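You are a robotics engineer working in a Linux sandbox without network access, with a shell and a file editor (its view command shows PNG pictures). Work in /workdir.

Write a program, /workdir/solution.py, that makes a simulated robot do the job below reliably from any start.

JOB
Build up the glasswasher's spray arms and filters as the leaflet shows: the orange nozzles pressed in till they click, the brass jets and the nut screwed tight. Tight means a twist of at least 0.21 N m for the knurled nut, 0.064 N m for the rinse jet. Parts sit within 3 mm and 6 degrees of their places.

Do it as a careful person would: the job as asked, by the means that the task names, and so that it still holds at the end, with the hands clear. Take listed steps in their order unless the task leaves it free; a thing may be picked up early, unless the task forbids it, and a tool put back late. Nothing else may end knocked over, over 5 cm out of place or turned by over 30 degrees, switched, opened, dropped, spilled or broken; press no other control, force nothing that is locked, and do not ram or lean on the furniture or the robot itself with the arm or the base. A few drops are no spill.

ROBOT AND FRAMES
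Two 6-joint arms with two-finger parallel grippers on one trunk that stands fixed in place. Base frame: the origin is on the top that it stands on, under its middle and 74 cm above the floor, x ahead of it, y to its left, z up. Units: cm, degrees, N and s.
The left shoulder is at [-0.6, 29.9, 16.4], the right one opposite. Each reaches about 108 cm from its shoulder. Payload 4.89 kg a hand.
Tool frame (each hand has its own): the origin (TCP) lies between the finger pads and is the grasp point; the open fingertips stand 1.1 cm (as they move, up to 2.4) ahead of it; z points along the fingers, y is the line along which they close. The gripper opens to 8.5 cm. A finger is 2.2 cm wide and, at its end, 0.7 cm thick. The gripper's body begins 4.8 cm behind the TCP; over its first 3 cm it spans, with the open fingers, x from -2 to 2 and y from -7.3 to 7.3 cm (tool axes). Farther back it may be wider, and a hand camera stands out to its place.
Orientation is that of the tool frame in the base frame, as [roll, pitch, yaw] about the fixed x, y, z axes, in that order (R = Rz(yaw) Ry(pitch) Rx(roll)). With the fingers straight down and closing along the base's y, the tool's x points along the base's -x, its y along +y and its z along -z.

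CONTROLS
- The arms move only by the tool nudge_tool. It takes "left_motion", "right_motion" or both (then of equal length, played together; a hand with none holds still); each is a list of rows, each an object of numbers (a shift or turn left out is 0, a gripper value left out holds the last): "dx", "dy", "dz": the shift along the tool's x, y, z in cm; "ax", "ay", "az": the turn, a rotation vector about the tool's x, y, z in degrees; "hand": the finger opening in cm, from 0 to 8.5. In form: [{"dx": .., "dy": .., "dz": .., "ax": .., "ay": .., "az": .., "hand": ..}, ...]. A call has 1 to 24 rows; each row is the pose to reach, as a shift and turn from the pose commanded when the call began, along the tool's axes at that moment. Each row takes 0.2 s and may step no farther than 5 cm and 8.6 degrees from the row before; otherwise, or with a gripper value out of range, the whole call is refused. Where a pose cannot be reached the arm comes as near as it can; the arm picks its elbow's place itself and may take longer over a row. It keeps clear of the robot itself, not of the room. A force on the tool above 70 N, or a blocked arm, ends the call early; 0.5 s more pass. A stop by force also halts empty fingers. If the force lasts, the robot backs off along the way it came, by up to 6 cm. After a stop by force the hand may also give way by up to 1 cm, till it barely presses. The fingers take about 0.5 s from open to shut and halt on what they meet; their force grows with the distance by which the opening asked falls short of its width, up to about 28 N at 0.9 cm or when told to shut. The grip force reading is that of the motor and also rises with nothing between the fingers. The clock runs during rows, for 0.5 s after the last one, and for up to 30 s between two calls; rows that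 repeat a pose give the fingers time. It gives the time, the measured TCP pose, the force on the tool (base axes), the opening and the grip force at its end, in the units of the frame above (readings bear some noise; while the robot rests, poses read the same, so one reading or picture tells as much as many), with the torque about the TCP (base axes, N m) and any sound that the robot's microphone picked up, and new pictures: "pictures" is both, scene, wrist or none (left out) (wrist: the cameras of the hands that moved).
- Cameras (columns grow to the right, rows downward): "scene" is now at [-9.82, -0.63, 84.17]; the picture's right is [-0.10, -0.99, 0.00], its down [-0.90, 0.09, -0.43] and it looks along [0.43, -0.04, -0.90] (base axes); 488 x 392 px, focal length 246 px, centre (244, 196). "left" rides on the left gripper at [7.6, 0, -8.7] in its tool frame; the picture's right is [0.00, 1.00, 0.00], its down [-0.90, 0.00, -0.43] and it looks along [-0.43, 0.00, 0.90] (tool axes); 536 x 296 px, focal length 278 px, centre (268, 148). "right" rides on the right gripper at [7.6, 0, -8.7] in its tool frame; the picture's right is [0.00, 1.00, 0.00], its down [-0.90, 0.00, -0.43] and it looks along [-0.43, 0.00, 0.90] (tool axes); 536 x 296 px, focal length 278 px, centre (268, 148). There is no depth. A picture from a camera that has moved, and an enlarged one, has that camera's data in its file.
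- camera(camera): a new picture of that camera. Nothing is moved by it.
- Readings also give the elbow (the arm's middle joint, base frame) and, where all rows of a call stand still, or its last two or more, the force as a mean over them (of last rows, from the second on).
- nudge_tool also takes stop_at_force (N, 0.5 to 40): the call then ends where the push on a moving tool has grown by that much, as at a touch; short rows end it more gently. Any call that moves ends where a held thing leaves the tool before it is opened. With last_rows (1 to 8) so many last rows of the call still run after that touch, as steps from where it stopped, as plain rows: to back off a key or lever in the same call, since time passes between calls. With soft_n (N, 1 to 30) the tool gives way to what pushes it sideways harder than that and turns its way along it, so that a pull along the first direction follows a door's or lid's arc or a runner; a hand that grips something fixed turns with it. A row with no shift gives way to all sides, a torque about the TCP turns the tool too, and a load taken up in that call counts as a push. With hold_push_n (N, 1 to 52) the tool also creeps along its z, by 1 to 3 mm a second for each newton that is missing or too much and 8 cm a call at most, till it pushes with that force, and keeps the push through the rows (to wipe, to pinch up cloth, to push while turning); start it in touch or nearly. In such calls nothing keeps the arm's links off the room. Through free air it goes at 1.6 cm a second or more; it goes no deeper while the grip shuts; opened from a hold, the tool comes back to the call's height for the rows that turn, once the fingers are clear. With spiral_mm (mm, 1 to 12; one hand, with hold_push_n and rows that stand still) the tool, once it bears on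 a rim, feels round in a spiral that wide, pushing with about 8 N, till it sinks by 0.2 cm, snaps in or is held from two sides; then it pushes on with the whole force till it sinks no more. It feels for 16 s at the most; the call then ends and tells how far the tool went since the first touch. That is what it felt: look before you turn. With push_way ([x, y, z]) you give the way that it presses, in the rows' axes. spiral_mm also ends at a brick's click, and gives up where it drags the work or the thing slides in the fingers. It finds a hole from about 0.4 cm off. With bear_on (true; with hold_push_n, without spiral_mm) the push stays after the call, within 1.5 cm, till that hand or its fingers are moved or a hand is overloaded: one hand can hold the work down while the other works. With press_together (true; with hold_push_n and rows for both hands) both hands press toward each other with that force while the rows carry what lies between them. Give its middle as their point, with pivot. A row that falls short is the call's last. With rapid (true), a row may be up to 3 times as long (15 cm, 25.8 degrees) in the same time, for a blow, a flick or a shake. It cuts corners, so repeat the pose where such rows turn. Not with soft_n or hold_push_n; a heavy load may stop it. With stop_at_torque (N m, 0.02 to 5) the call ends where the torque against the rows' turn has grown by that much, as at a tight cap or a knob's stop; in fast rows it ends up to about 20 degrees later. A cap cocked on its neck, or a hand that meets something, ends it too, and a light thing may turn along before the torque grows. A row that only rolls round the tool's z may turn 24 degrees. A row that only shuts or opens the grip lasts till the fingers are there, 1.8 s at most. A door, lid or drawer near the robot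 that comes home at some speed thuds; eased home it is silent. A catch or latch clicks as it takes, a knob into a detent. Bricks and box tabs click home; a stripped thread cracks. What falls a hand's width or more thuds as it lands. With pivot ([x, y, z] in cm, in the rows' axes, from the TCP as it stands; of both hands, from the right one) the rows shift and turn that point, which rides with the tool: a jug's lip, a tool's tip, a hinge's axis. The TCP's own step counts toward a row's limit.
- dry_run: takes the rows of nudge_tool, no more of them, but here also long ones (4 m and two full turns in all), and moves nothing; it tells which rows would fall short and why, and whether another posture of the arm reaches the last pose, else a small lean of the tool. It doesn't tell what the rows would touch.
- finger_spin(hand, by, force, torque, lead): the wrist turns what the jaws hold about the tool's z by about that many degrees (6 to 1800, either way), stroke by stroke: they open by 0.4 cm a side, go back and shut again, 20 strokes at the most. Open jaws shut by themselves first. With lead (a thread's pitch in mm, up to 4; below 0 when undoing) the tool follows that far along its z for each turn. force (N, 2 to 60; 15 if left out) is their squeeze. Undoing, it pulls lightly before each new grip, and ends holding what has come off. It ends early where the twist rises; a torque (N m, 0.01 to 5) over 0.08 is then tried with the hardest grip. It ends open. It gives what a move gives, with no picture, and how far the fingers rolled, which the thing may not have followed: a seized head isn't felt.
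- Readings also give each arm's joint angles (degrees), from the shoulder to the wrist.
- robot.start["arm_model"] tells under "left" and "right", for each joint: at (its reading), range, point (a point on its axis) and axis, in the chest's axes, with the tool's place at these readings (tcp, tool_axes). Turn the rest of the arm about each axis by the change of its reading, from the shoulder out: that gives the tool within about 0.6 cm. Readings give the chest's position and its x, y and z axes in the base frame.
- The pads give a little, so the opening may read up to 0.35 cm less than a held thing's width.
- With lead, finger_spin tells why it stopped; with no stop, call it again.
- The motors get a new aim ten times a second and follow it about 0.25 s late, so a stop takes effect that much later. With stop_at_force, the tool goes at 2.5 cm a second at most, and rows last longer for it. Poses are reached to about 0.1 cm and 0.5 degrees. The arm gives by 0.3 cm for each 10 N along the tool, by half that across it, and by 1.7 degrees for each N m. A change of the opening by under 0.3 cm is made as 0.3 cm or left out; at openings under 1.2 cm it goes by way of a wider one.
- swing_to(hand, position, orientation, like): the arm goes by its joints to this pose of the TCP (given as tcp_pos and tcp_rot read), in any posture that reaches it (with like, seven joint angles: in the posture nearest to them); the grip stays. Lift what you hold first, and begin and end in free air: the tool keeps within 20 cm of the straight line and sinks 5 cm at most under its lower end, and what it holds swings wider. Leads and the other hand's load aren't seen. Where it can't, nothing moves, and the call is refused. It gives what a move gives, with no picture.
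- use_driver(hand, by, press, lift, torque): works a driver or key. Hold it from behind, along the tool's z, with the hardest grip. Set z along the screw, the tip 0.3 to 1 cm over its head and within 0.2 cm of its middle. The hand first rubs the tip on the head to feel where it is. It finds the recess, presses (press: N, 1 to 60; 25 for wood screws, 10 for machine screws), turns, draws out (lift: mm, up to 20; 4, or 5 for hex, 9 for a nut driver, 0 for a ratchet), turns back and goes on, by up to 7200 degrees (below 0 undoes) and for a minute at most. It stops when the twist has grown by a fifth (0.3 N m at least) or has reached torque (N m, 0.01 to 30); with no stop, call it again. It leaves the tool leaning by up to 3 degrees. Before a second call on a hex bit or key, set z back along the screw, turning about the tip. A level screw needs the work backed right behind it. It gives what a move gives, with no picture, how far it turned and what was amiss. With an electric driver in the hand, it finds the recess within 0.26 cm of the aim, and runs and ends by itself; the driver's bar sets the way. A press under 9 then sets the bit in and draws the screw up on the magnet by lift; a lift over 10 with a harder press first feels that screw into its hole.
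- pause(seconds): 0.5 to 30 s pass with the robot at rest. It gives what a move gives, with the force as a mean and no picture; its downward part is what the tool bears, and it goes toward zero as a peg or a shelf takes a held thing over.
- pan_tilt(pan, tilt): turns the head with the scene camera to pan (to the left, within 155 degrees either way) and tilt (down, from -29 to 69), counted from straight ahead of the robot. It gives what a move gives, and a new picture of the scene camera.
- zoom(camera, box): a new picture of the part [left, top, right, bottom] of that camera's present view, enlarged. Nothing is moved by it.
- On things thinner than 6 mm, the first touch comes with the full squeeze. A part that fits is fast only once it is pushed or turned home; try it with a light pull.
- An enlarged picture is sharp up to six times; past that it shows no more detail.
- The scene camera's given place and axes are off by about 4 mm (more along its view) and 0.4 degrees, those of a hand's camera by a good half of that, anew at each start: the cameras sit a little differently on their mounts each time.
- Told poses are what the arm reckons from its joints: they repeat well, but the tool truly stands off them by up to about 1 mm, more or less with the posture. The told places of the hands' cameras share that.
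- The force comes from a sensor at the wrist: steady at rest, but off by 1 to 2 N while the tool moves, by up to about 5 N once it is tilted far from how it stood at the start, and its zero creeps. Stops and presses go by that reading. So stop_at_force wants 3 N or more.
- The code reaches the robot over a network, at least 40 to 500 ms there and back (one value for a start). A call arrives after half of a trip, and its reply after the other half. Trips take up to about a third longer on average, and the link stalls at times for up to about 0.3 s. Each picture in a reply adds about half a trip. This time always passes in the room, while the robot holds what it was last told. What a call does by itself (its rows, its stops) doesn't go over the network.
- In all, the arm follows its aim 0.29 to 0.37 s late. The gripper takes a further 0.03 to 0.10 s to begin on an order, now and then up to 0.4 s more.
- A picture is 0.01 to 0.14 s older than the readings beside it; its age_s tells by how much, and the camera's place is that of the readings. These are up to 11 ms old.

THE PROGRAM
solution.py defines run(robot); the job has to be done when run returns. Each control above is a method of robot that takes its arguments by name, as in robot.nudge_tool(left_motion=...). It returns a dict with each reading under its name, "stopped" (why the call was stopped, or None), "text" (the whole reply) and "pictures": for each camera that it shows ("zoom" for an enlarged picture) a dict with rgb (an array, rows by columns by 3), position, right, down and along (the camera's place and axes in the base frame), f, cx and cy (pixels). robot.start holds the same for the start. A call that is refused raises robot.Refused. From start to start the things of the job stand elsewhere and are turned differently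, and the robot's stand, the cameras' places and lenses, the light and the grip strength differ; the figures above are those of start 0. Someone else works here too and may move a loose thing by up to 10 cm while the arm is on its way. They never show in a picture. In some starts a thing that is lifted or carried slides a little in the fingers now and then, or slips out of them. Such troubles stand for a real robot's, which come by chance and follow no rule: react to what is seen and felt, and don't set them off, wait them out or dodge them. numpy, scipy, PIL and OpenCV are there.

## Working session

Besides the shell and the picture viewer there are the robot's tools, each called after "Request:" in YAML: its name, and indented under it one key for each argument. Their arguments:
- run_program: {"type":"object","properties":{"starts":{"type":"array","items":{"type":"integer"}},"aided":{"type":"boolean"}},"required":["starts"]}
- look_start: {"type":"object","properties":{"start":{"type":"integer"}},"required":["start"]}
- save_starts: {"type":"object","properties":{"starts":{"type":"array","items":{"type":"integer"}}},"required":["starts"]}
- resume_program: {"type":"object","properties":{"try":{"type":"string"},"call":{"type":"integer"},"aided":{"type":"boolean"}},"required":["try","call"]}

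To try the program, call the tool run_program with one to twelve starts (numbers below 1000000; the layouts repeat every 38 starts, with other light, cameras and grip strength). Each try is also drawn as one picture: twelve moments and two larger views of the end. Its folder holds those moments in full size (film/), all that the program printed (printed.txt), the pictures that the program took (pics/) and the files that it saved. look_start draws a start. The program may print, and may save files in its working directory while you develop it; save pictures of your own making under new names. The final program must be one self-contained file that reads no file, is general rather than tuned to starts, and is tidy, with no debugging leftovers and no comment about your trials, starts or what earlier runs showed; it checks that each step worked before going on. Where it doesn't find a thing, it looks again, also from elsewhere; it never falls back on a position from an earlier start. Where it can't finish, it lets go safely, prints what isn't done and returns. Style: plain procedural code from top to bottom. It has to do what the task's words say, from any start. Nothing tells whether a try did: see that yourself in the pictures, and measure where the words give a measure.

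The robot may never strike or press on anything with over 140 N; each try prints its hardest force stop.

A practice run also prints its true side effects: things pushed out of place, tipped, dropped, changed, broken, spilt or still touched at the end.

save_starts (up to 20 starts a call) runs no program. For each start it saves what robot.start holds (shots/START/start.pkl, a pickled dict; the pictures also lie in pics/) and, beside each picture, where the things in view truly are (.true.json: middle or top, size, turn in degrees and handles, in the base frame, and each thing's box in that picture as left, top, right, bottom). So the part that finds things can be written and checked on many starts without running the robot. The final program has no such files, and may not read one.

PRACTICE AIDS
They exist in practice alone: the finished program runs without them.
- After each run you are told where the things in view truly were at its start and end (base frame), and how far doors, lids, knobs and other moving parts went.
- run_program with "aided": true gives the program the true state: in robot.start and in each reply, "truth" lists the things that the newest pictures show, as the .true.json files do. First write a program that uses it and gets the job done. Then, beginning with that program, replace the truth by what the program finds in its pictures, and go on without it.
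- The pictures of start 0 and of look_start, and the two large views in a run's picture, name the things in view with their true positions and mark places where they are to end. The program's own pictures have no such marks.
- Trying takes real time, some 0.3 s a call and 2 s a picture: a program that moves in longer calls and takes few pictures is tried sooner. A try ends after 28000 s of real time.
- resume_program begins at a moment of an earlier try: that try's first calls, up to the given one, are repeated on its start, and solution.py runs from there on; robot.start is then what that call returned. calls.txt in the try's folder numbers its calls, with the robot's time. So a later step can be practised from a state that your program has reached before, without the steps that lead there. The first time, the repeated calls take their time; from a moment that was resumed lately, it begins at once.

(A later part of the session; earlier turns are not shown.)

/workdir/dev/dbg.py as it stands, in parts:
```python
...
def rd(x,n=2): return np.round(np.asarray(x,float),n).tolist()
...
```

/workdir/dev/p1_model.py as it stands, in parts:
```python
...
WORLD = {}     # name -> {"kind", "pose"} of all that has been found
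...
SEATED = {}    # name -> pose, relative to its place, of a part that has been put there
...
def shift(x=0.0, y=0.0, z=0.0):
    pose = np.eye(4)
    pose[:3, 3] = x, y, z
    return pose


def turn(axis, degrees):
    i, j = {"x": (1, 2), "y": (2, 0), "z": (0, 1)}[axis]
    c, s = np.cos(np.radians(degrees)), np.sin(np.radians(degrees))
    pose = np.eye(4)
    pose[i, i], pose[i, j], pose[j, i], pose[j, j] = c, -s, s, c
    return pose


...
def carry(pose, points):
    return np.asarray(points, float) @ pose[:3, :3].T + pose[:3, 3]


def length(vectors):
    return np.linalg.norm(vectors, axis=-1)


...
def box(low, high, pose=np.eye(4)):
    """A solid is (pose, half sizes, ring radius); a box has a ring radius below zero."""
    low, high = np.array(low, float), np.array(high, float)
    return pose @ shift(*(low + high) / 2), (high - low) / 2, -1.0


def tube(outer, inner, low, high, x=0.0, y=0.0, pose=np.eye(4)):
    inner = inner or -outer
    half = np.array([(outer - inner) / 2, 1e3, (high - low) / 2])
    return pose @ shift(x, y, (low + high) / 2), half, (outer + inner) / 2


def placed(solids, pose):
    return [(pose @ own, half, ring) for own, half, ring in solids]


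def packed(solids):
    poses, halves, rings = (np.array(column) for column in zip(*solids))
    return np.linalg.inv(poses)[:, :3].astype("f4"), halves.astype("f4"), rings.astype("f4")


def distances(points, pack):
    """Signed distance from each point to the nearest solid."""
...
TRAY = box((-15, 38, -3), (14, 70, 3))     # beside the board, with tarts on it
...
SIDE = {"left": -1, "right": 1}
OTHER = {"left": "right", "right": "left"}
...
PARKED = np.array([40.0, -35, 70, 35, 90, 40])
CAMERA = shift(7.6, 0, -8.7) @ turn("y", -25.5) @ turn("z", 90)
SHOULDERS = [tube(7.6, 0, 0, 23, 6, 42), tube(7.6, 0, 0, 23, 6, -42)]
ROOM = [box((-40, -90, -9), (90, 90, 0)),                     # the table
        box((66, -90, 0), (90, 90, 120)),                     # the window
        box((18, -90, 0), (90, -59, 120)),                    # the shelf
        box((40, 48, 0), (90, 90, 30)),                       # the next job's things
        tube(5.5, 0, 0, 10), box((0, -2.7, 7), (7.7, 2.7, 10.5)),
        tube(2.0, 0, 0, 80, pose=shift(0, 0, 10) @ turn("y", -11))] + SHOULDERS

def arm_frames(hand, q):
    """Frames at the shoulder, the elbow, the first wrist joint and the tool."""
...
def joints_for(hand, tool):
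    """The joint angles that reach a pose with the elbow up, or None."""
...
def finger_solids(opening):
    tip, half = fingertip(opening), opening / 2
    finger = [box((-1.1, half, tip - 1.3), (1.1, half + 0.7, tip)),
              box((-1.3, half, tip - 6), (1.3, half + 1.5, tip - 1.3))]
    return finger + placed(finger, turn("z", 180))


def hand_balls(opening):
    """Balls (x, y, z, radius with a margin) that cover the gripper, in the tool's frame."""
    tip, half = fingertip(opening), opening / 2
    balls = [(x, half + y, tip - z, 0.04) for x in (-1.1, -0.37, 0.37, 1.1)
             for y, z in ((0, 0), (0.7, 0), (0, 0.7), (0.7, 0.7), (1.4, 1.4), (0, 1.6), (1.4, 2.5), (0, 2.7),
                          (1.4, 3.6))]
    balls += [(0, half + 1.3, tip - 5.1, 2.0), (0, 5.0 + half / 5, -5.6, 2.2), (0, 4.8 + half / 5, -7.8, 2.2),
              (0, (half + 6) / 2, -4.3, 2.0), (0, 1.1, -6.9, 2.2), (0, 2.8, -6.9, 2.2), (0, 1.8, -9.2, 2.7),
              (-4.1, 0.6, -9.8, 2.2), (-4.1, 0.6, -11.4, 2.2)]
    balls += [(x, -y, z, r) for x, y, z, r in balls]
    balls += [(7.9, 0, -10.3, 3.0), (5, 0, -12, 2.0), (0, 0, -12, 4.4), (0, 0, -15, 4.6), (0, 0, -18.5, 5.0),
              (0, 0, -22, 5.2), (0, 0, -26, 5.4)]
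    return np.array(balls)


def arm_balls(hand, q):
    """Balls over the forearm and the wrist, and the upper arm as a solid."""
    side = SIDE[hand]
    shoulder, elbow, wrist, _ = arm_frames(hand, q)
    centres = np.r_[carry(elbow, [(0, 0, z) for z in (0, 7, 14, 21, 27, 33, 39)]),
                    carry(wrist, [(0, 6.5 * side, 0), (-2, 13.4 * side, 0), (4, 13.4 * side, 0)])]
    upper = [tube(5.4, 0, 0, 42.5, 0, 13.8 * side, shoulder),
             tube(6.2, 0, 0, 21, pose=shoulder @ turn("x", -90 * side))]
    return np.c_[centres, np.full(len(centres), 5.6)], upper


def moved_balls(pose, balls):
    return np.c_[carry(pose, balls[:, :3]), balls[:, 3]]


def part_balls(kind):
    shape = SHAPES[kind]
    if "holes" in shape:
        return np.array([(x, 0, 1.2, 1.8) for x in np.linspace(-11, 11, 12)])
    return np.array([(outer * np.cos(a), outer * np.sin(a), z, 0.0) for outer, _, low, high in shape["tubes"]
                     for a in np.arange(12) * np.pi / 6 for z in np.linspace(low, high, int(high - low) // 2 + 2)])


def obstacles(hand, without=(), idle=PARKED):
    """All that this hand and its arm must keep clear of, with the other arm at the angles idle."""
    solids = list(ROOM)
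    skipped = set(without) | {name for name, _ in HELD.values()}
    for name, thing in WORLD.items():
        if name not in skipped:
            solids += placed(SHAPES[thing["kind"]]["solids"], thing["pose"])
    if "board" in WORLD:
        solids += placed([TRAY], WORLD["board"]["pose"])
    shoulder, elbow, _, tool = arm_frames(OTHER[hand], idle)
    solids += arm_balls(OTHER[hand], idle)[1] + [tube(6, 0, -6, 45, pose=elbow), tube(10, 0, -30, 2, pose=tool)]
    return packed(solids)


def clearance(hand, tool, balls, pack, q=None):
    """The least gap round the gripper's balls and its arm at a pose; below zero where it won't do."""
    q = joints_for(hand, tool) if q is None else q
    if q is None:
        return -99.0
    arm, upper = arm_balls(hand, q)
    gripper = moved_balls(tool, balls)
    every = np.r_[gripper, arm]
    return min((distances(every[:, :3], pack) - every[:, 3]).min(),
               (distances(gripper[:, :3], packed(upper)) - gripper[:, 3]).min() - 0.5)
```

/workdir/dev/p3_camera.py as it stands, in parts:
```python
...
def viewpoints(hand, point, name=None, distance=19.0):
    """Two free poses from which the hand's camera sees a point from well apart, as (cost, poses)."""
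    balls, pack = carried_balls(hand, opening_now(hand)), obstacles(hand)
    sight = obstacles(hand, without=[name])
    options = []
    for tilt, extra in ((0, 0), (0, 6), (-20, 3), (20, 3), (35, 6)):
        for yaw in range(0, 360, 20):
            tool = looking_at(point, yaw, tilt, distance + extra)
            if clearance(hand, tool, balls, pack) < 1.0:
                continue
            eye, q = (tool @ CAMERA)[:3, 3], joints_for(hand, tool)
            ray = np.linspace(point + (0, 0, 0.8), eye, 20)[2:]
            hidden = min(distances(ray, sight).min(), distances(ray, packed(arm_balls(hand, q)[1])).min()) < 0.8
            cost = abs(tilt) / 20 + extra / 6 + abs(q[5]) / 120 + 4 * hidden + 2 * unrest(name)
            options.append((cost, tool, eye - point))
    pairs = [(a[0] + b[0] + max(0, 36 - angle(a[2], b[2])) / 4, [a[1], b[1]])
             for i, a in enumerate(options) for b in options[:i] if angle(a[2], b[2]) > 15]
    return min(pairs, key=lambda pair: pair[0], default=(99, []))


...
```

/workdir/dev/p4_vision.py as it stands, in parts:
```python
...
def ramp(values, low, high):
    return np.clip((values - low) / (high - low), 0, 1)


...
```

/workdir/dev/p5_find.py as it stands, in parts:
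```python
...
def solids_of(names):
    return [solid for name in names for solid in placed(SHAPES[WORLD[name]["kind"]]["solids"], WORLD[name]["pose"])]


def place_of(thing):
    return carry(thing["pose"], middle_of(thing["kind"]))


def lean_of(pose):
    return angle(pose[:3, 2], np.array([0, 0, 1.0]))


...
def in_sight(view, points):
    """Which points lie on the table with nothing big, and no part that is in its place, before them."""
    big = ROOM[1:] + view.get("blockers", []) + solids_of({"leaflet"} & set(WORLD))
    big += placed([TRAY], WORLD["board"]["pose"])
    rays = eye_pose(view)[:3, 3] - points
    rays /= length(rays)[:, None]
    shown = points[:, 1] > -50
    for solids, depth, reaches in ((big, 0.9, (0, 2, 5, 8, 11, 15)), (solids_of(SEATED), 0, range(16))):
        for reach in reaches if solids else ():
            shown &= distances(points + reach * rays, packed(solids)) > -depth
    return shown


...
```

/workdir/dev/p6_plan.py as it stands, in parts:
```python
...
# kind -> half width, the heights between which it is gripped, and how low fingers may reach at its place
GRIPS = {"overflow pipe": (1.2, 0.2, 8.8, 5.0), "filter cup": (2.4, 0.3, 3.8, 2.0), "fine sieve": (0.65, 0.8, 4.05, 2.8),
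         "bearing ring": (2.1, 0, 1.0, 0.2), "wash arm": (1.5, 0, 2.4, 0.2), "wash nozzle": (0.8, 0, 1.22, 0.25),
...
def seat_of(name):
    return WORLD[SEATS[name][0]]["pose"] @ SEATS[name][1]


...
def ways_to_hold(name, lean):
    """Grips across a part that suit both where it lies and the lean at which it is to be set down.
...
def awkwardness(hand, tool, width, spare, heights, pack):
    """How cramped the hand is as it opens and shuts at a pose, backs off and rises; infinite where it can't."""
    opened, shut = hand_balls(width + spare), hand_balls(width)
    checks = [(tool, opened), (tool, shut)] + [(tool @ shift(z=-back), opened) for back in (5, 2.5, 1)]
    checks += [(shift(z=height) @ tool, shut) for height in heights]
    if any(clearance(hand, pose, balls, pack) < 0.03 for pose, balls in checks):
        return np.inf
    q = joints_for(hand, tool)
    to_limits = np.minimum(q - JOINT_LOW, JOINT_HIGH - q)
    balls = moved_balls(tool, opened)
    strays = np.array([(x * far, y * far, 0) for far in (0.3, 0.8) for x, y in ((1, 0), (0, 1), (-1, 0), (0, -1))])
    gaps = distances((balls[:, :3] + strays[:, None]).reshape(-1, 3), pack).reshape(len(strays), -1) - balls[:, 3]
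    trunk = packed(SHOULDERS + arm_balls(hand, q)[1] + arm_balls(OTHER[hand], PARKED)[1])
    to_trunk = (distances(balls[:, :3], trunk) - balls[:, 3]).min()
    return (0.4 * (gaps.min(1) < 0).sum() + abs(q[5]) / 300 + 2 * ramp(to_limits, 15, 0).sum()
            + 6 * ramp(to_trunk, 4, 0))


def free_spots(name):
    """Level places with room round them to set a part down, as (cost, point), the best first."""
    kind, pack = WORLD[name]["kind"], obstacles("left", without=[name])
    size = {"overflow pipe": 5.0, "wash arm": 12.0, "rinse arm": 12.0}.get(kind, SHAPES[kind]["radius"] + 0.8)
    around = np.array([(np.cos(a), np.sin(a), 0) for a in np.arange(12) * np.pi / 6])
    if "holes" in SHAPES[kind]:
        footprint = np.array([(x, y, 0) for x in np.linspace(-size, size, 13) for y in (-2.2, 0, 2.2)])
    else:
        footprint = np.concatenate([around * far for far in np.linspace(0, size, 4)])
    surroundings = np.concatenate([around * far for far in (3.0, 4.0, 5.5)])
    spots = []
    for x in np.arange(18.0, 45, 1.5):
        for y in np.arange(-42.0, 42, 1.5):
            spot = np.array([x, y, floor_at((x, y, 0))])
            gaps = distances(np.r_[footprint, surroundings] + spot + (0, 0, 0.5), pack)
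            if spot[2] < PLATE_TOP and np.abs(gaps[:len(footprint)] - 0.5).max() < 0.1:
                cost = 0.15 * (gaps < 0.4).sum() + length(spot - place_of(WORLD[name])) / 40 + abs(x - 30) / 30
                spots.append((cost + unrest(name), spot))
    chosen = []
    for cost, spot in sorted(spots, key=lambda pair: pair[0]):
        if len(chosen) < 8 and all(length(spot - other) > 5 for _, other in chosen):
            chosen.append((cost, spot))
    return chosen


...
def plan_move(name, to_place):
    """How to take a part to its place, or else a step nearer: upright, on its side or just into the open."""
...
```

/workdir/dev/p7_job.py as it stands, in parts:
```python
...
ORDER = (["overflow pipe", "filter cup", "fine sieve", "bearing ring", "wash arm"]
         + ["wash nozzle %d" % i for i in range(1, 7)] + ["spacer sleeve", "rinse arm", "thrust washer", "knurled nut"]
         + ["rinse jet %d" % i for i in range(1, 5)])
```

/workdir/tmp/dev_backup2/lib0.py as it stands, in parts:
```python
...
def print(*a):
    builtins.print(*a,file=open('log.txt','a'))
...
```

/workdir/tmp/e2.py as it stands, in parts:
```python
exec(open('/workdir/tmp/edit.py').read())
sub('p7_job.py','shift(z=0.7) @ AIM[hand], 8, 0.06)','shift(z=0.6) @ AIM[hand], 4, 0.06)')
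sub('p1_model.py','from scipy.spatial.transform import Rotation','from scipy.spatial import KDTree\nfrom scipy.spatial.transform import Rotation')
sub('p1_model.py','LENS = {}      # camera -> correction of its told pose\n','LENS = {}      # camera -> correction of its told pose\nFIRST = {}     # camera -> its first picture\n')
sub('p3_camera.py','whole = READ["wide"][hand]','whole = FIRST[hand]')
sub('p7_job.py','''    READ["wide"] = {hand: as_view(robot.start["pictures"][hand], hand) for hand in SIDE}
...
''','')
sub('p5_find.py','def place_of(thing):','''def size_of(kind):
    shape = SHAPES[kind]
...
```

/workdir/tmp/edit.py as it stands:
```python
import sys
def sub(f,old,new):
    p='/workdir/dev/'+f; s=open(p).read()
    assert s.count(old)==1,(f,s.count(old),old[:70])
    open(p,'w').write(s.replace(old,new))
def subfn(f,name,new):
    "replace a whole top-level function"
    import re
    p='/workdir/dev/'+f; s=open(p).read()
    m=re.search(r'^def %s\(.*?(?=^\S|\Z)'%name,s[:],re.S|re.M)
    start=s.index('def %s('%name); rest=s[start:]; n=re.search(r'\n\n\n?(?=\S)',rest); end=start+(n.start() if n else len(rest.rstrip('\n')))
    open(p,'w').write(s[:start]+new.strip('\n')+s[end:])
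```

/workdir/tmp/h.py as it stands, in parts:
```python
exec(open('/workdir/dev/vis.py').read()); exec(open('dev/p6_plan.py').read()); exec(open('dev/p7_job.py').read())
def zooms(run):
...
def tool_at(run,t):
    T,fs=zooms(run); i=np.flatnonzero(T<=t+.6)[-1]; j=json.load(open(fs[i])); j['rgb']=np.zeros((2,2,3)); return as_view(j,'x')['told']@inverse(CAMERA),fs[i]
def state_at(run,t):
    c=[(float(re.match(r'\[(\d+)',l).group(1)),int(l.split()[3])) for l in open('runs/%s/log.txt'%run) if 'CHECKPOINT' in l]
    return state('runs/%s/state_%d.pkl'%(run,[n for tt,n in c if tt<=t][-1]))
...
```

```bash
cd /workdir; grep -hE "finger_spin|spun|twist " runs/030_start3/log.txt | cut -c1-330 | head -24; grep -hE "spun" runs/030_start*/log.txt | awk '{print $5}' | tr -d ']' | tr '\n' ' '; echo; grep -hE "refit (wash|rinse) arm|in place\?" runs/030_start3/log.txt | tail -40 | cut -c1-150
```

```text
[1833]     finger_spin {'hand': 'left', 'by': 1800.0, 'lead': 1.25, 'torque': 0.3} ['fingers rolled: 1050.0', 'strokes: 7']
[1899]   spun [-0.07, -0.04, 0.38] -155.3 [0.1, -0.3, -1.0]
[1899]     finger_spin {'hand': 'left', 'by': 1445.4004309482411, 'lead': 1.25, 'torque': 0.3} ['fingers rolled: 900.0', 'strokes: 6']
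[1961]   spun [-0.1, -0.05, 0.08] -154.2 [0.5, 0.2, -1.0]
[1961]     finger_spin {'hand': 'left', 'by': 581.4004309482391, 'lead': 1.25, 'torque': 0.3} ['fingers rolled: 255.0', 'strokes: 4', 'stopped: the twist at the wrist rose to the torque asked for']
[1995]   spun [-0.11, 0.0, -0.02] -7.0 [-0.5, -0.2, -1.1]
[2000]   twist 1.0 0.28 rest 0.0
[2049]     finger_spin {'hand': 'left', 'by': 1339.2, 'lead': 1.25, 'torque': 0.1} ['fingers rolled: 1050.0', 'strokes: 7']
[2109]   spun [-0.08, 0.09, 0.01] -150.9 [0.1, -0.2, -1.2]
[2109]     finger_spin {'hand': 'left', 'by': 377.11006956150186, 'lead': 1.25, 'torque': 0.1} ['fingers rolled: 83.0', 'strokes: 3', 'stopped: the twist at the wrist rose to the torque asked for']
[2131]   spun [-0.04, 0.09, -0.01] -60.2 [-0.2, -0.3, -1.5]
[2136]   twist 2.0 0.1 rest 0.0
[2188]     finger_spin {'hand': 'left', 'by': 1339.2, 'lead': 1.25, 'torque': 0.1} ['fingers rolled: 1060.0', 'strokes: 7']
[2250]   spun [-0.04, -0.02, -0.02] -156.1 [-0.4, -0.3, -1.5]
[2251]     finger_spin {'hand': 'left', 'by': 360.0, 'lead': 1.25, 'torque': 0.1} ['fingers rolled: 10.0', 'strokes: 2', 'stopped: the twist at the wrist rose to the torque asked for']
[2270]   spun [-0.06, -0.03, -0.03] 13.1 [-0.2, -0.6, -1.5]
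[2275]   twist 2.0 0.12 rest 0.0
[2328]     finger_spin {'hand': 'left', 'by': 1339.2, 'lead': 1.25, 'torque': 0.1} ['fingers rolled: 1050.0', 'strokes: 7']
[2389]   spun [-0.1, -0.03, -0.05] -148.4 [-0.1, -0.4, -1.0]
[2391]     finger_spin {'hand': 'left', 'by': 360.0, 'lead': 1.25, 'torque': 0.1} ['fingers rolled: 30.0', 'strokes: 2', 'stopped: the twist at the wrist rose to the torque asked for']
[2411]   spun [-0.08, -0.04, 0.02] -5.5 [-0.5, -0.6, -1.2]
[2414]   twist 1.0 0.12 rest 0.0
[2549]     finger_spin {'hand': 'left', 'by': 1339.2, 'lead': 1.25, 'torque': 0.1} ['fingers rolled: 1050.0', 'strokes: 7']
[2609]   spun [-0.08, 0.11, 0.03] -148.9 [0.2, -0.5, -1.8]
0.31 -0.07 -0.0 0.05 0.02 -0.07 0.04 -0.06 -0.0 0.01 0.0 0.38 0.11 0.03 -0.04 -0.01 0.03 0.03 -0.07 0.02 -0.08 0.0 0.65 0.31 0.18 0.01 0.0 -0.02 -0.05 -0.02 -0.07 -0.09 0.05 0.38 0.08 -0.02 0.01 -0.01 -0.02 -0.03 -0.05 0.02 0.03 -0.02 0.58 0.3 0.2 -0.02 -0.03 -0.03 -0.06 0.01 -0.02 -0.12 -0.01 
[2027] refit rinse arm [-0.035, 0.106, 0.008] [-0.06, 0.17, -0.79] 0.66
[2027] refit rinse arm [0.003, -0.018, -0.0] [-0.0, -0.0, -0.0] 0.89
[2042] in place? rinse jet 1 [-0.05, 0.06, 0.01, -0.12, 0.34, 0.0] 0.9
[2165] refit rinse arm [0.035, -0.213, 0.007] [-0.03, -0.04, -1.5] 0.93
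[2165] refit rinse arm [-0.028, 0.034, -0.0] [-0.0, 0.0, 0.0] 0.83
[2181] in place? rinse jet 2 [0.01, -0.03, 0.01, -0.2, 0.27, -0.0] 0.92
[2305] refit rinse arm [0.037, 0.051, 0.006] [-0.02, 0.02, 0.05] 0.84
[2305] refit rinse arm [-0.048, 0.055, -0.003] [-0.01, -0.01, -0.03] 0.86
[2320] in place? rinse jet 3 [-0.01, 0.09, 0.01, 0.15, 0.17, 0.0] 0.93
[2494] refit rinse arm [0.058, -0.197, -0.01] [-0.06, 0.05, -0.78] 0.97
[2494] refit rinse arm [-0.072, 0.054, 0.001] [-0.0, -0.0, 0.01] 0.74
[2510] refit rinse arm [0.027, -0.006, 0.003] [-0.01, -0.01, 0.02] 0.95
[2510] refit rinse arm [-0.045, 0.027, -0.0] [-0.0, -0.0, 0.0] 0.72
[2525] refit rinse arm [0.031, 0.052, 0.002] [-0.01, -0.01, 0.24] 0.95
[2525] refit rinse arm [-0.053, 0.046, 0.001] [-0.0, -0.0, 0.01] 0.71
[2542] in place? rinse jet 4 [-0.03, -0.08, 0.01, 0.03, 0.14, 0.0] 0.95
[2652] refit wash arm [-0.115, -0.011, -0.026] [-0.07, -0.47, -1.76] 0.77
[2652] refit rinse arm [-0.078, -0.04, -0.014] [0.07, 0.01, -0.18] 0.71
[2689] refit wash arm [-0.078, 0.021, -0.007] [-0.06, -0.08, 0.31] 0.73
[2689] refit rinse arm [-0.076, -0.082, -0.014] [0.08, -0.1, -0.36] 0.79
[2727] refit wash arm [-0.074, 0.038, -0.005] [-0.06, -0.33, -0.14] 0.77
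[2727] refit rinse arm [-0.06, -0.078, -0.01] [0.07, -0.15, -0.13] 0.81
[2765] refit wash arm [-0.064, 0.022, 0.003] [-0.04, -0.17, 0.14] 0.77
[2765] refit rinse arm [-0.067, -0.074, -0.01] [0.08, -0.12, 0.14] 0.8
[2802] refit wash arm [-0.083, 0.051, -0.025] [-0.07, -0.45, -0.21] 0.82
[2802] refit rinse arm [-0.071, -0.072, -0.015] [0.08, -0.18, -0.11] 0.81
[2840] refit wash arm [-0.053, 0.029, 0.005] [-0.03, -0.17, 0.12] 0.75
[2840] refit rinse arm [-0.057, -0.07, -0.008] [0.08, -0.12, 0.17] 0.81
[2879] refit wash arm [-0.069, 0.032, -0.026] [-0.07, -0.35, -0.13] 0.8
[2879] refit rinse arm [-0.059, -0.113, -0.005] [0.08, -0.22, -0.22] 0.8
[2917] refit wash arm [-0.062, 0.016, 0.001] [-0.04, -0.16, 0.1] 0.73
[2917] refit rinse arm [-0.028, -0.117, -0.002] [0.1, -0.31, -0.24] 0.8
[2955] refit wash arm [-0.056, 0.022, 0.002] [-0.05, -0.15, -0.0] 0.74
[2955] refit rinse arm [0.012, -0.113, -0.014] [0.08, -0.41, -0.02] 0.82
[2992] refit wash arm [-0.062, 0.022, 0.002] [-0.04, -0.17, 0.24] 0.78
[2992] refit rinse arm [-0.025, -0.085, -0.005] [0.11, -0.26, 0.06] 0.79
[3018] refit wash arm [-0.066, 0.028, -0.006] [-0.06, -0.34, -0.14] 0.77
[3018] refit rinse arm [-0.025, -0.078, -0.003] [0.08, -0.25, 0.33] 0.83
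[3055] refit wash arm [-0.077, 0.019, -0.005] [-0.06, -0.08, 0.32] 0.75
[3055] refit rinse arm [-0.047, -0.094, -0.008] [0.08, -0.21, 0.01] 0.82
```

```bash
cd /workdir; cp -r dev tmp/dev_backup3; cat > tmp/e3.py <<'EOF'
exec(open('/workdir/tmp/edit.py').read())
f='p1_model.py'
sub(f,'''SHOULDERS = [tube(7.6, 0, 0, 23, 6, 42), tube(7.6, 0, 0, 23, 6, -42)]
''','')
sub(f,'''        tube(5.5, 0, 0, 10), box((0, -2.7, 7), (7.7, 2.7, 10.5)),
        tube(2.0, 0, 0, 80, pose=shift(0, 0, 10) @ turn("y", -11))] + SHOULDERS''',
'''        tube(5.5, 0, 0, 10), box((0, -2.7, 7), (7.7, 2.7, 10.5)),           # the head's stand
        tube(3.0, 0, 0, 80, pose=shift(0, 0, 10) @ turn("y", -11))]''')
sub(f,'''    finger = [box((-1.1, half, tip - 1.3), (1.1, half + 0.7, tip)),
              box((-1.3, half, tip - 6), (1.3, half + 1.5, tip - 1.3))]''',
'''    finger = [box((-1.1, half, tip - 0.6), (1.1, half + 0.7, tip)),
              box((-1.3, half, tip - 6), (1.3, half + 1.5, tip - 0.6))]''')
sub(f,'''             for y, z in ((0, 0), (0.7, 0), (0, 0.7), (0.7, 0.7), (1.4, 1.4), (0, 1.6), (1.4, 2.5), (0, 2.7),
                          (1.4, 3.6))]''',
'''             for y, z in ((0, 0), (0.7, 0), (0, 0.6), (1.05, 0.58), (1.35, 0.75), (1.35, 1.6), (0, 1.6),
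                          (1.35, 2.5), (0, 2.7), (1.4, 3.6))]''')
subfn(f,'arm_balls','''
def forearm_balls(hand, q):
    side = SIDE[hand]
    _, elbow, wrist, _ = arm_frames(hand, q)
    centres = np.r_[carry(elbow, [(0, 0, z) for z in (40, 33, 27, 21, 14, 7, 0)]),
                    carry(wrist, [(0, 6.5 * side, 0), (-2, 13.4 * side, 0), (4, 13.4 * side, 0)])]
    return np.c_[centres, [8.6] + [5.6] * 9]


def upper_arm(hand, q, margin=0.0):
    """The solids of an upper arm, its shoulder and its base, the first two grown by a margin."""
    side, shoulder = SIDE[hand], arm_frames(hand, q)[0]
    return [tube(5.4 + margin, 0, 0, 42.5, 0, 13.8 * side, shoulder),
            tube(6.2 + margin, 0, 0, 21 + margin, pose=shoulder @ turn("x", -90 * side)),
            tube(7.6 + min(margin * 2, 2.5), 0, 0, 23 + margin, 6, -42 * side)]
''')
sub(f,'''    shoulder, elbow, _, tool = arm_frames(OTHER[hand], idle)
    solids += arm_balls(OTHER[hand], idle)[1] + [''','''    _, elbow, _, tool = arm_frames(OTHER[hand], idle)
    solids += upper_arm(OTHER[hand], idle, 3.0) + [''')
sub(f,'''    arm, upper = arm_balls(hand, q)
    gripper = moved_balls(tool, balls)
    every = np.r_[gripper, arm]
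    return min((distances(every[:, :3], pack) - every[:, 3]).min(),
               (distances(gripper[:, :3], packed(upper)) - gripper[:, 3]).min() - 0.5)''',
'''    gripper = moved_balls(tool, balls)
    return min(least_gap(np.r_[gripper, forearm_balls(hand, q)], pack),
               least_gap(gripper, packed(upper_arm(hand, q, 1.4))))''')
sub(f,'''def part_balls(kind):''','''def least_gap(balls, pack):
    return (distances(balls[:, :3], pack) - balls[:, 3]).min()


def part_balls(kind):''')
sub('p3_camera.py','''distances(ray, packed(arm_balls(hand, q)[1])).min()''','''distances(ray, packed(upper_arm(hand, q))).min()''')
sub('p5_find.py','''    big = ROOM[1:] + view.get("blockers", []) + solids_of({"leaflet"} & set(WORLD))
    big += placed([TRAY], WORLD["board"]["pose"])''','''    big = ROOM[1:] + view.get("blockers", []) + solids_of({"leaflet"} & set(WORLD))
    big += placed([TRAY], WORLD["board"]["pose"]) + [upper_arm(hand, PARKED)[2] for hand in SIDE]''')
sub('p6_plan.py','''    trunk = packed(SHOULDERS + arm_balls(hand, q)[1] + arm_balls(OTHER[hand], PARKED)[1])
    to_trunk = (distances(balls[:, :3], trunk) - balls[:, 3]).min()
    return (0.4 * (gaps.min(1) < 0).sum() + abs(q[5]) / 300 + 2 * ramp(to_limits, 15, 0).sum()
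            + 6 * ramp(to_trunk, 4, 0))''','''    to_trunk = least_gap(balls, packed(upper_arm(hand, q) + upper_arm(OTHER[hand], PARKED)))
    return (0.4 * (gaps.min(1) < 0).sum() + abs(q[5]) / 300 + 2 * ramp(to_limits, 15, 0).sum()
            + 6 * ramp(to_trunk, 6, 0))''')
EOF
python3 tmp/e3.py; grep -n "arm_balls\|SHOULDERS" dev/p*.py
cat > tmp/p.py <<'EOF'
exec(open('/workdir/dev/vis.py').read()); exec(open('dev/p6_plan.py').read()); exec(open('dev/p7_job.py').read())
def load(s):
    if os.path.exists('tmp/world%d.pkl'%s): W,L=pickle.load(open('tmp/world%d.pkl'%s,'rb'))
    else:
        fs=sorted(glob.glob('runs/*_start%d/state_*.pkl'%s),key=lambda f:(-int(f[5:8]),int(f.split('_')[-1][:-4]))); W=pickle.load(open(fs[0],'rb'))['WORLD']
    WORLD.clear(); WORLD.update(W); SEATED.clear()
for s in map(int,sys.argv[1:]):
    load(s); out=[]; T0=time.time()
    for n in ORDER:
        if n not in WORLD: continue
        o='%s(%.0f,%.0f;%.0f)'%(n.split()[1][:4],*place_of(WORLD[n])[:2],lean_of(WORLD[n]['pose'])); odd=False
        for k in range(4):
            t0=time.time()
            m=plan_move(n,True)
            if not m: o+=' FAIL'; odd=True; break
            o+=' %s%.0f/%.0f:%.1f%s'%(m['hand'][0],np.degrees(np.arctan2(m['grip'][0,2],-m['grip'][2,2])),180-lean_of(m['pose']@m['grip']),m['cost'],'[%.0fs]'%(time.time()-t0) if time.time()-t0>6 else '')
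            odd|=m['cost']>6 or k>0
            WORLD[n]['pose']=m['goal']
            if m['final']: break
        WORLD[n]['pose']=seat_of(n)
        if odd: out.append(o)
    print(s,'%.0fs'%(time.time()-T0),' | '.join(out),flush=True)
EOF
(python3 tmp/p.py 0 3 5 6 7 8 > tmp/1.txt 2>&1 & python3 tmp/p.py 11 13 16 17 18 > tmp/2.txt 2>&1; wait); cat tmp/1.txt tmp/2.txt
```

```text
dev/p1_model.py:293:def forearm_balls(hand, q):
dev/p1_model.py:345:    return min(least_gap(np.r_[gripper, forearm_balls(hand, q)], pack),
0 46s siev(26,-40;0) l0/0:0.4 l0/0:0.1 l0/0:0.1 l0/0:0.1 | nozz(10,3;90) l105/15:3.5[6s] l-60/30:4.2 l0/0:1.2 | nozz(15,-3;90) l90/0:4.8 r-60/30:4.1 l0/0:1.2 | nozz(10,16;90) r90/0:2.4[6s] r50/40:4.2 l0/0:1.1 | nozz(10,-5;90) l75/15:3.6[8s] r-50/40:3.9 l0/0:1.2 | nozz(15,-27;180) l-140/40:3.7 l-115/0:1.0 l-115/0:1.0 l-115/0:1.0 | nozz(19,27;90) r90/0:2.2 r-60/30:4.5 r0/0:1.1 | jet(15,-9;90) r-60/30:6.5 l0/0:1.0
3 42s siev(40,-22;0) l0/0:0.4 l0/0:0.2 l0/0:0.2 l0/0:0.2 | nozz(15,11;90) r104/15:6.7 r-60/30:4.2 r0/0:1.2 | nozz(14,-25;90) l95/15:5.0 r-50/40:3.8 l0/0:1.2 | nozz(11,1;90) l105/15:3.0 r-50/40:4.3 r0/0:1.1 | nozz(11,15;90) r30/60:5.4 r0/0:1.1 | nozz(15,7;90) r90/0:3.0 r-60/30:4.1 r0/0:1.2 | nozz(20,5;90) r90/0:2.8 r-60/30:4.1 r0/0:1.1 | jet(18,-4;90) r-60/30:7.2 l0/0:1.1
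5 55s siev(44,-33;0) l0/0:0.4 l0/0:0.1 l0/0:0.1 l0/0:0.1 | nozz(10,-2;90) r40/50:4.7 r0/0:1.2 | nozz(11,-8;90) l90/0:3.7[13s] l90/0:1.3 l90/0:1.3 l90/0:1.3 | nozz(15,-6;90) l90/0:4.0[8s] l90/0:1.5 l90/0:1.5 l90/0:1.5 | nozz(11,10;90) r90/0:2.4 r-60/30:4.9 r20/20:2.6 | nozz(20,1;90) l-60/30:7.5 r0/0:1.2 | nozz(22,-30;90) l-60/30:6.7 l20/20:3.0 | jet(15,2;0) l10/10:3.6 l0/0:1.0
6 21s siev(21,-34;0) l20/20:0.8 l0/0:0.2 l0/0:0.1 l0/0:0.1 | nozz(13,7;90) r50/40:5.1 r0/0:1.2 | nozz(17,16;90) r50/40:4.7 r10/10:2.1 | nozz(10,3;90) r40/50:4.6 r0/0:1.1 | nozz(25,-10;90) l90/0:2.8 l-60/30:4.3 l0/0:1.2 | nozz(21,23;90) r-60/30:5.9 r10/10:2.0 | nozz(11,-11;90) l50/40:4.3 l0/0:1.2
7 42s siev(47,-33;0) l0/0:0.5 l0/0:0.1 l0/0:0.1 l0/0:0.1 | nozz(15,-7;90) l90/0:4.8[12s] r-60/30:4.1 l0/0:1.1 | nozz(18,-5;90) l90/0:3.5 r-60/30:4.1 l0/0:1.2 | nozz(22,6;90) r90/0:3.7 l-60/30:4.2 r0/0:1.2 | nozz(19,-33;90) l92/15:4.6 r-50/40:3.8 l0/0:1.1 | nozz(12,-32;90) r40/50:7.9 l0/0:1.1 | nozz(16,3;114) FAIL | jet(10,-24;0) l20/20:1.5 l0/0:1.0
8 43s siev(19,-36;33) l40/35:3.6 l0/0:0.7 l0/0:0.2 l0/0:0.2 | nozz(11,0;90) r91/15:3.4 r-50/40:3.9 r0/0:1.2 | nozz(13,14;90) r-60/30:5.4 r0/0:1.2 | nozz(22,-19;90) l90/0:2.7 l90/0:1.7 l90/0:1.7 l90/0:1.7 | nozz(15,-4;90) r90/0:3.2 r-60/30:4.1 r0/0:1.1 | nozz(11,-8;90) l-60/30:8.8 r0/0:1.2 | nozz(17,6;90) r50/40:4.6 r0/0:1.1 | jet(15,-31;90) l105/15:7.3 l90/0:1.4 l90/0:0.9 l90/0:0.9 | jet(22,-28;90) l90/0:2.1 l90/0:1.7 l90/0:1.7 l90/0:1.7
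11 56s siev(47,-33;0) l10/10:0.7 l0/0:0.2 l0/0:0.2 l0/0:0.2 | nozz(15,11;90) r90/0:3.4 l-60/30:4.7 r0/0:1.2 | nozz(19,-17;90) l90/0:3.9 r30/60:5.4 l0/0:1.2 | nozz(22,35;90) r88/15:3.8[6s] r-60/30:4.7 l0/0:1.1 | nozz(12,-13;90) l90/0:2.2[8s] r30/60:4.1 l0/0:1.2 | nozz(11,11;90) r30/60:4.2 r0/0:1.2 | nozz(18,-13;90) l50/40:4.7 l0/0:1.2 | jet(12,-28;180) r130/50:3.8 l115/0:1.2 l115/0:1.0 l115/0:1.0 | jet(22,7;0) r-20/20:2.2 r0/0:1.0 | jet(13,-33;180) FAIL
13 50s siev(27,-40;0) l0/0:0.2 l0/0:0.1 l0/0:0.1 l0/0:0.1 | nozz(13,-28;90) l105/15:4.6 l90/0:1.6 l90/0:1.6 l90/0:1.6 | nozz(17,2;90) r90/0:2.1 r-60/30:4.1 r0/0:1.2 | nozz(17,-6;90) l90/0:2.2[7s] l50/40:4.0 l0/0:1.1 | nozz(23,-20;90) l-60/30:5.7 l20/20:2.8 | nozz(13,-20;90) l90/0:2.5[8s] r-50/40:3.8 l0/0:1.1 | jet(20,-16;90) l90/0:2.4 l90/0:1.4 l90/0:1.4 l90/0:1.4
16 50s siev(37,-28;0) l0/0:0.3 l0/0:0.1 l0/0:0.1 l0/0:0.1 | nozz(21,-33;90) l105/15:3.3 r-50/40:3.8 l0/0:1.2 | nozz(18,-20;90) l90/0:2.1 l90/0:0.9 l90/0:0.9 l90/0:0.9 | nozz(11,-16;90) l90/0:2.1[8s] r-50/40:3.9 l0/0:1.1 | nozz(17,5;90) r90/0:2.0 l-60/30:4.8 r0/0:1.1 | nozz(10,16;90) l50/40:4.7 r0/0:1.2 | nozz(17,16;90) r90/0:1.9 r-60/30:4.8 r0/0:1.1 | jet(12,-10;90) l90/0:3.8[8s] r-40/50:4.3 l0/0:1.1
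17 29s siev(28,-13;0) l0/0:0.3 l0/0:0.1 l0/0:0.1 l0/0:0.1 | ring(18,-37;0) l30/30:6.3 | nozz(15,-6;90) l90/0:5.4 r-60/30:4.1 l0/0:1.2 | nozz(13,-1;90) r50/40:4.9 r0/0:1.2 | nozz(18,18;90) r90/0:2.6 r-60/30:4.9 l0/0:1.1 | nozz(21,23;90) r-60/30:8.8 r0/0:1.1 | nozz(13,11;90) r90/0:2.1 r-60/30:4.7 l0/0:1.1 | nozz(10,-15;90) l40/50:4.4 l0/0:1.2 | jet(15,-9;90) r-60/30:6.0 l0/0:1.0
18 28s cup(17,-37;21) l30/31:5.9 l0/0:0.8 | siev(24,-37;21) l20/10:0.8 l0/0:0.1 l0/0:0.1 l0/0:0.1 | nozz(15,21;90) r90/0:4.2 l-50/40:4.2 r0/0:1.2 | nozz(17,27;90) r50/40:6.6 r0/0:1.2 | nozz(10,-22;90) r50/40:4.5 l0/0:1.1 | nozz(22,-13;90) l90/0:3.4 r-50/40:3.9 l0/0:1.1 | nozz(26,28;90) r90/0:1.8 r-60/30:4.5 r20/20:2.8 | nozz(15,-15;90) l90/0:4.2 r-50/40:3.9 l0/0:1.2
```

```bash
cd /workdir; python3 - <<'EOF'
exec(open('/workdir/tmp/edit.py').read())
sub('p6_plan.py','(0.65, 0.8, 4.05, 2.8)','(0.65, 0.8, 4.05, 3.05)')
EOF
cat > tmp/q.py <<'EOF'
import sys; sys.argv=sys.argv[:1]
exec(open('tmp/p.py').read())
def why(hand,tool,op,without):
    q=joints_for(hand,tool)
    if q is None: return 'reach'
    hb=hand_balls(op); g=moved_balls(tool,hb); arm=forearm_balls(hand,q)
    S={n:solids_of([n]) for n in WORLD if n!=without}; S.update({'room%d'%i:[s] for i,s in enumerate(ROOM)}); S['oarm']=upper_arm(OTHER[hand],PARKED,3); S['tray']=placed([TRAY],WORLD['board']['pose']); S['own']=upper_arm(hand,q,1.4)
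    out=[]
    for n,s in S.items():
        for tag,B in (('arm',arm),('hand',g)):
            if n=='own' and tag=='arm': continue
            d=distances(B[:,:3],packed(s))-B[:,3]; i=d.argmin(); out.append((round(float(d[i]),1),n,tag,int(i) if tag=='arm' else tuple(rd(hb[i],1))))
    return min(out)
if __name__=='__main__':
  from collections import Counter
  for s,target in ((16,'wash nozzle 2'),(8,'wash nozzle 3')):
    load(s)
    for n in ORDER:
        if n==target: break
        WORLD[n]['pose']=seat_of(n)
    m=plan_move(n,True); WORLD[n]['pose']=m['goal']; print(s,n,rd(place_of(WORLD[n])),rd(m['goal'][:3,2]),[rd(p,0) for c,p in free_spots(n)])
    C=Counter(); ok=[]
    for way in ways_to_hold(n,0):
        for hand in SIDE:
            w=why(hand,way['pose']@way['grip'],way['width']+1.2,n)
            if w=='reach' or w[0]<0.03: C[hand,w if w=='reach' else w[1:]]+=1
            else: ok.append((hand,way))
    print(C.most_common(8),len(ok))
    for hand,way in ok[:3]:
        C=Counter()
        for c,spot in free_spots(n):
            for spin in range(0,360,15):
                w=why(hand,shift(*spot)@turn('z',spin)@way['rest']@way['grip'],way['width']+.5,n)
                C['ok' if w!='reach' and w[0]>.03 else w if w=='reach' else w[1:]]+=1
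        print(hand,rd(180-lean_of(way['grip'])),C.most_common(6))
EOF
python3 tmp/q.py
```

```text
16 wash nozzle 2 [30.0, -42.0, 0.8] [-0.51, 0.86, 0.0] [[30.0, -42.0, 0.0], [30.0, -33.0, 1.0], [24.0, -42.0, 0.0], [36.0, -42.0, 0.0], [33.0, -28.0, 1.0], [24.0, -33.0, 1.0], [36.0, -33.0, 1.0], [27.0, -28.0, 1.0]]
[(('right', 'reach'), 8), (('left', 'reach'), 4), (('left', ('overflow pipe', 'arm', 0)), 2), (('left', ('plate', 'arm', 0)), 1)] 1
left 60.0 [('reach', 93), (('leaflet', 'arm', 0), 29), (('oarm', 'hand', (0.0, 0.0, -26.0, 5.4)), 22), (('plate', 'arm', 0), 17), (('oarm', 'arm', 9), 7), (('board', 'arm', 0), 5)]
8 wash nozzle 3 [31.5, -28.5, 1.99] [-0.93, 0.37, 0.0] [[32.0, -28.0, 1.0], [33.0, -22.0, 1.0], [34.0, -33.0, 1.0], [38.0, -26.0, 1.0], [26.0, -42.0, 0.0], [40.0, -42.0, 0.0], [40.0, -21.0, 1.0], [30.0, -18.0, 1.0]]
[(('right', 'reach'), 8), (('left', ('overflow pipe', 'arm', 0)), 6)] 2
left 60.0 [('reach', 78), (('leaflet', 'arm', 0), 36), (('plate', 'arm', 0), 20), (('oarm', 'hand', (0.0, 0.0, -26.0, 5.4)), 18), (('overflow pipe', 'arm', 0), 7), (('wash arm', 'arm', 8), 5)]
left 60.0 [('reach', 66), (('leaflet', 'arm', 0), 33), (('plate', 'arm', 0), 29), (('oarm', 'hand', (0.0, 0.0, -26.0, 5.4)), 17), (('overflow pipe', 'arm', 0), 7), (('board', 'hand', (7.9, 0.0, -10.3, 3.0)), 6)]
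```

```bash
cd /workdir; cat > tmp/h3.py <<'EOF'
__name__='x'; exec(open('tmp/h.py').read())
def near(hand,tool):
    q=joints_for(hand,tool); F=arm_frames(hand,q); side=SIDE[hand]
    g=np.mgrid[-12:12.1:.25,-12:12.1:.25,-12:12.1:.25].reshape(3,-1).T; P=carry(F[1]@shift(z=39.2),g)
    out=[]
    for n in WORLD:
        d=distances(P,packed(solids_of([n]))); m=d<0.05
        if m.any(): i=np.argmin(np.where(m,length(g),99)); out.append((round(float(length(g[i])),1),n,rd(g[i]*(1,side,1),1)))
    print('   q',rd(q,0),sorted(out)[:3])
for run,t in (('030_start0',1210),('030_start0',1257),('030_start3',556),('030_start3',1114),('030_start16',1615)):
    state_at(run,t); tool,f=tool_at(run,t); print(run,t); near('right',tool@shift(z=4.5))
for run,t,d in (('030_start11',2498,2.4),('030_start18',1017,2.5)):
    state_at(run,t); tool,f=tool_at(run,t); print(run,t); near('right',shift(z=-d)@tool)
EOF
python3 tmp/h3.py; grep -hE "stopped|blocked|force" runs/030_start*/log.txt | grep -v finger_spin | cut -c1-260 | head -20; ls runs/030_start3/film
```

```text
030_start0 1210
   q [62.0, 33.0, 111.0, 173.0, 84.0, -11.0] [(6.1, 'plate', [-1.0, -0.8, 6.0]), (10.3, 'wash nozzle 1', [5.8, -2.2, 8.2]), (10.8, 'wash nozzle 3', [7.0, -3.8, 7.2])]
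030_start0 1257
   q [62.0, 33.0, 111.0, 173.0, 84.0, -11.0] [(6.1, 'plate', [-1.0, -0.5, 6.0]), (10.3, 'wash nozzle 1', [5.8, -2.2, 8.2]), (10.8, 'wash nozzle 3', [7.5, -3.5, 7.0])]
030_start3 556
   q [66.0, 21.0, 116.0, 137.0, 90.0, 66.0] []
030_start3 1114
   q [64.0, 17.0, 122.0, 139.0, 90.0, 64.0] [(15.9, 'overflow pipe', [10.8, -4.0, 11.0])]
030_start16 1615
   q [58.0, 12.0, 125.0, 129.0, 85.0, -152.0] []
030_start11 2498
   q [58.0, 32.0, 104.0, 156.0, 89.0, -2.0] [(6.9, 'knurled nut', [4.8, 0.0, 5.0]), (7.4, 'plate', [4.2, -0.2, 6.0]), (8.7, 'thrust washer', [5.5, 0.0, 6.8])]
030_start18 1017
   q [70.0, 47.0, 99.0, 194.0, 109.0, 17.0] [(6.4, 'filter cup', [1.5, -1.5, 6.0]), (6.7, 'fine sieve', [-0.5, -2.2, 6.2]), (8.0, 'plate', [4.2, -0.2, 6.8])]
[1214]    send right 12 None {'stop_at_force': 5} | stopped in row 10 (right hand): the arm was blocked (forearm on something outside); the co ['the right forearm leant on something, up to 56 N', 'hardest press of base, trunk or arm so far: 39 N', 'stops so fa
[1217]    send right 10 None {'stop_at_force': 15} |  ['the right forearm leant on something, up to 12 N', 'hardest press of base, trunk or arm so far: 39 N', 'stops so far: 1']
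[1262]    send right 12 None {'stop_at_force': 5} | stopped in row 10 (right hand): the arm was blocked (forearm on something outside); the co ['the right forearm leant on something, up to 64 N', 'hardest press of base, trunk or arm so far: 39 N', 'stops so fa
[1265]    send right 10 None {'stop_at_force': 15} |  ['the right forearm leant on something, up to 10 N', 'hardest press of base, trunk or arm so far: 39 N', 'stops so far: 2']
[1312]    send right 11 None {'stop_at_force': 5} | stopped in row 9 (right hand): the arm was blocked (forearm on something outside); the com ['the right forearm leant on something, up to 53 N', 'hardest press of base, trunk or arm so far: 39 N', 'stops so fa
[1315]    send right 10 None {'stop_at_force': 15} |  ['the right forearm leant on something, up to 10 N', 'hardest press of base, trunk or arm so far: 39 N', 'stops so far: 3']
[1369]    send left 12 None {'stop_at_force': 5} |  ['hardest press of base, trunk or arm so far: 39 N', 'stops so far: 3']
[1374]    send left 8 None {'stop_at_force': 18} |  ['hardest press of base, trunk or arm so far: 39 N', 'stops so far: 3']
[1386]    send left 11 None {'stop_at_force': 4} |  ['hardest press of base, trunk or arm so far: 39 N', 'stops so far: 3']
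[1389]    send left 18 None {'stop_at_force': 3} | stopped in row 11 (left hand): the force on the tool changed by as much as was asked; the  ['hardest press of base, trunk or arm so far: 39 N', 'stops so far: 3']
[1419]    send right 11 None {'stop_at_force': 5} |  ['hardest press of base, trunk or arm so far: 39 N', 'stops so far: 3']
[1424]    send right 8 None {'stop_at_force': 18} |  ['hardest press of base, trunk or arm so far: 39 N', 'stops so far: 3']
[1508]    send left 11 None {'stop_at_force': 5} |  ['hardest press of base, trunk or arm so far: 39 N', 'stops so far: 3']
[1512]    send left 8 None {'stop_at_force': 18} |  ['hardest press of base, trunk or arm so far: 39 N', 'stops so far: 3']
[1522]    send left 11 None {'stop_at_force': 4} |  ['hardest press of base, trunk or arm so far: 39 N', 'stops so far: 3']
[1526]    send left 18 None {'stop_at_force': 3} | stopped in row 15 (left hand): the force on the tool changed by as much as was asked; the  ['hardest press of base, trunk or arm so far: 39 N', 'stops so far: 3']
[1552]    send left 11 None {'stop_at_force': 5} |  ['hardest press of base, trunk or arm so far: 39 N', 'stops so far: 3']
[1556]    send left 8 None {'stop_at_force': 18} |  ['hardest press of base, trunk or arm so far: 39 N', 'stops so far: 3']
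[1568]    send left 12 None {'stop_at_force': 4} |  ['hardest press of base, trunk or arm so far: 39 N', 'stops so far: 3']
[1571]    send left 18 None {'stop_at_force': 3} | stopped in row 12 (left hand): the force on the tool changed by as much as was asked; the  ['hardest press of base, trunk or arm so far: 39 N', 'stops so far: 3']
00_0s.png
01_103s.png
02_218s.png
03_540s.png
04_887s.png
05_1177s.png
06_1573s.png
07_2250s.png
08_2715s.png
09_2866s.png
10_2980s.png
11_3065s.png
```

```bash
cd /workdir; python3 - <<'EOF'
exec(open('/workdir/tmp/edit.py').read())
sub('p1_model.py','[8.6] + [5.6] * 9','[7.6] + [5.6] * 9')
sub('p6_plan.py','if len(chosen) < 8 and all(length(spot - other) > 5 for _, other in chosen):','if len(chosen) < 20 and all(length(spot - other) > 4 + len(chosen) / 4 for _, other in chosen):')
EOF
(python3 tmp/p.py 0 3 5 6 7 8 > tmp/1.txt 2>&1 & python3 tmp/p.py 11 13 16 17 18 > tmp/2.txt 2>&1; wait); cat tmp/1.txt tmp/2.txt | python3 -c "
import sys
for l in sys.stdin:
    p=l.strip().split(' | '); print(p[0][:8],[x for x in p if 'FAIL' in x or len(x.split())>(6 if x is p[0] else 4) or 's]' in x])"
```

```text
0 32s no ['nozz(10,16;90) r90/0:2.4[6s] r50/40:4.2 r0/0:1.1', 'nozz(15,-27;180) l-140/40:3.6 l-115/0:0.8 l-115/0:0.8 l-115/0:0.8']
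3 34s no []
5 43s no ['nozz(11,-8;90) l90/0:3.7[13s] l-60/30:5.1 r0/0:1.2', 'nozz(15,-6;90) l90/0:4.0[9s] l-60/30:5.1 r0/0:1.1', 'nozz(11,10;90) r90/0:2.4[7s] r-50/40:3.7 r0/0:1.1']
6 15s no []
7 33s no ['7 33s nozz(15,-7;90) l90/0:4.8[12s] r-60/30:4.1 l0/0:1.1', 'nozz(16,3;114) FAIL']
8 22s si []
11 48s n ['nozz(12,-13;90) l90/0:2.2[7s] r30/60:4.1 l0/0:1.2', 'jet(12,-28;180) r130/50:3.7[7s] l115/0:1.2 l115/0:1.1 l115/0:1.1', 'jet(13,-33;180) FAIL']
13 38s n ['nozz(17,-6;90) l90/0:2.2[9s] l50/40:4.0 l0/0:1.1', 'nozz(13,-20;90) l90/0:2.5[8s] r-50/40:3.8 l0/0:1.1']
16 39s n ['nozz(11,-16;90) l90/0:2.1[7s] l-60/30:4.5 l20/20:2.8', 'jet(12,-10;90) l90/0:3.8[10s] r-40/50:4.3 l0/0:1.1']
17 21s r []
18 18s c []
```

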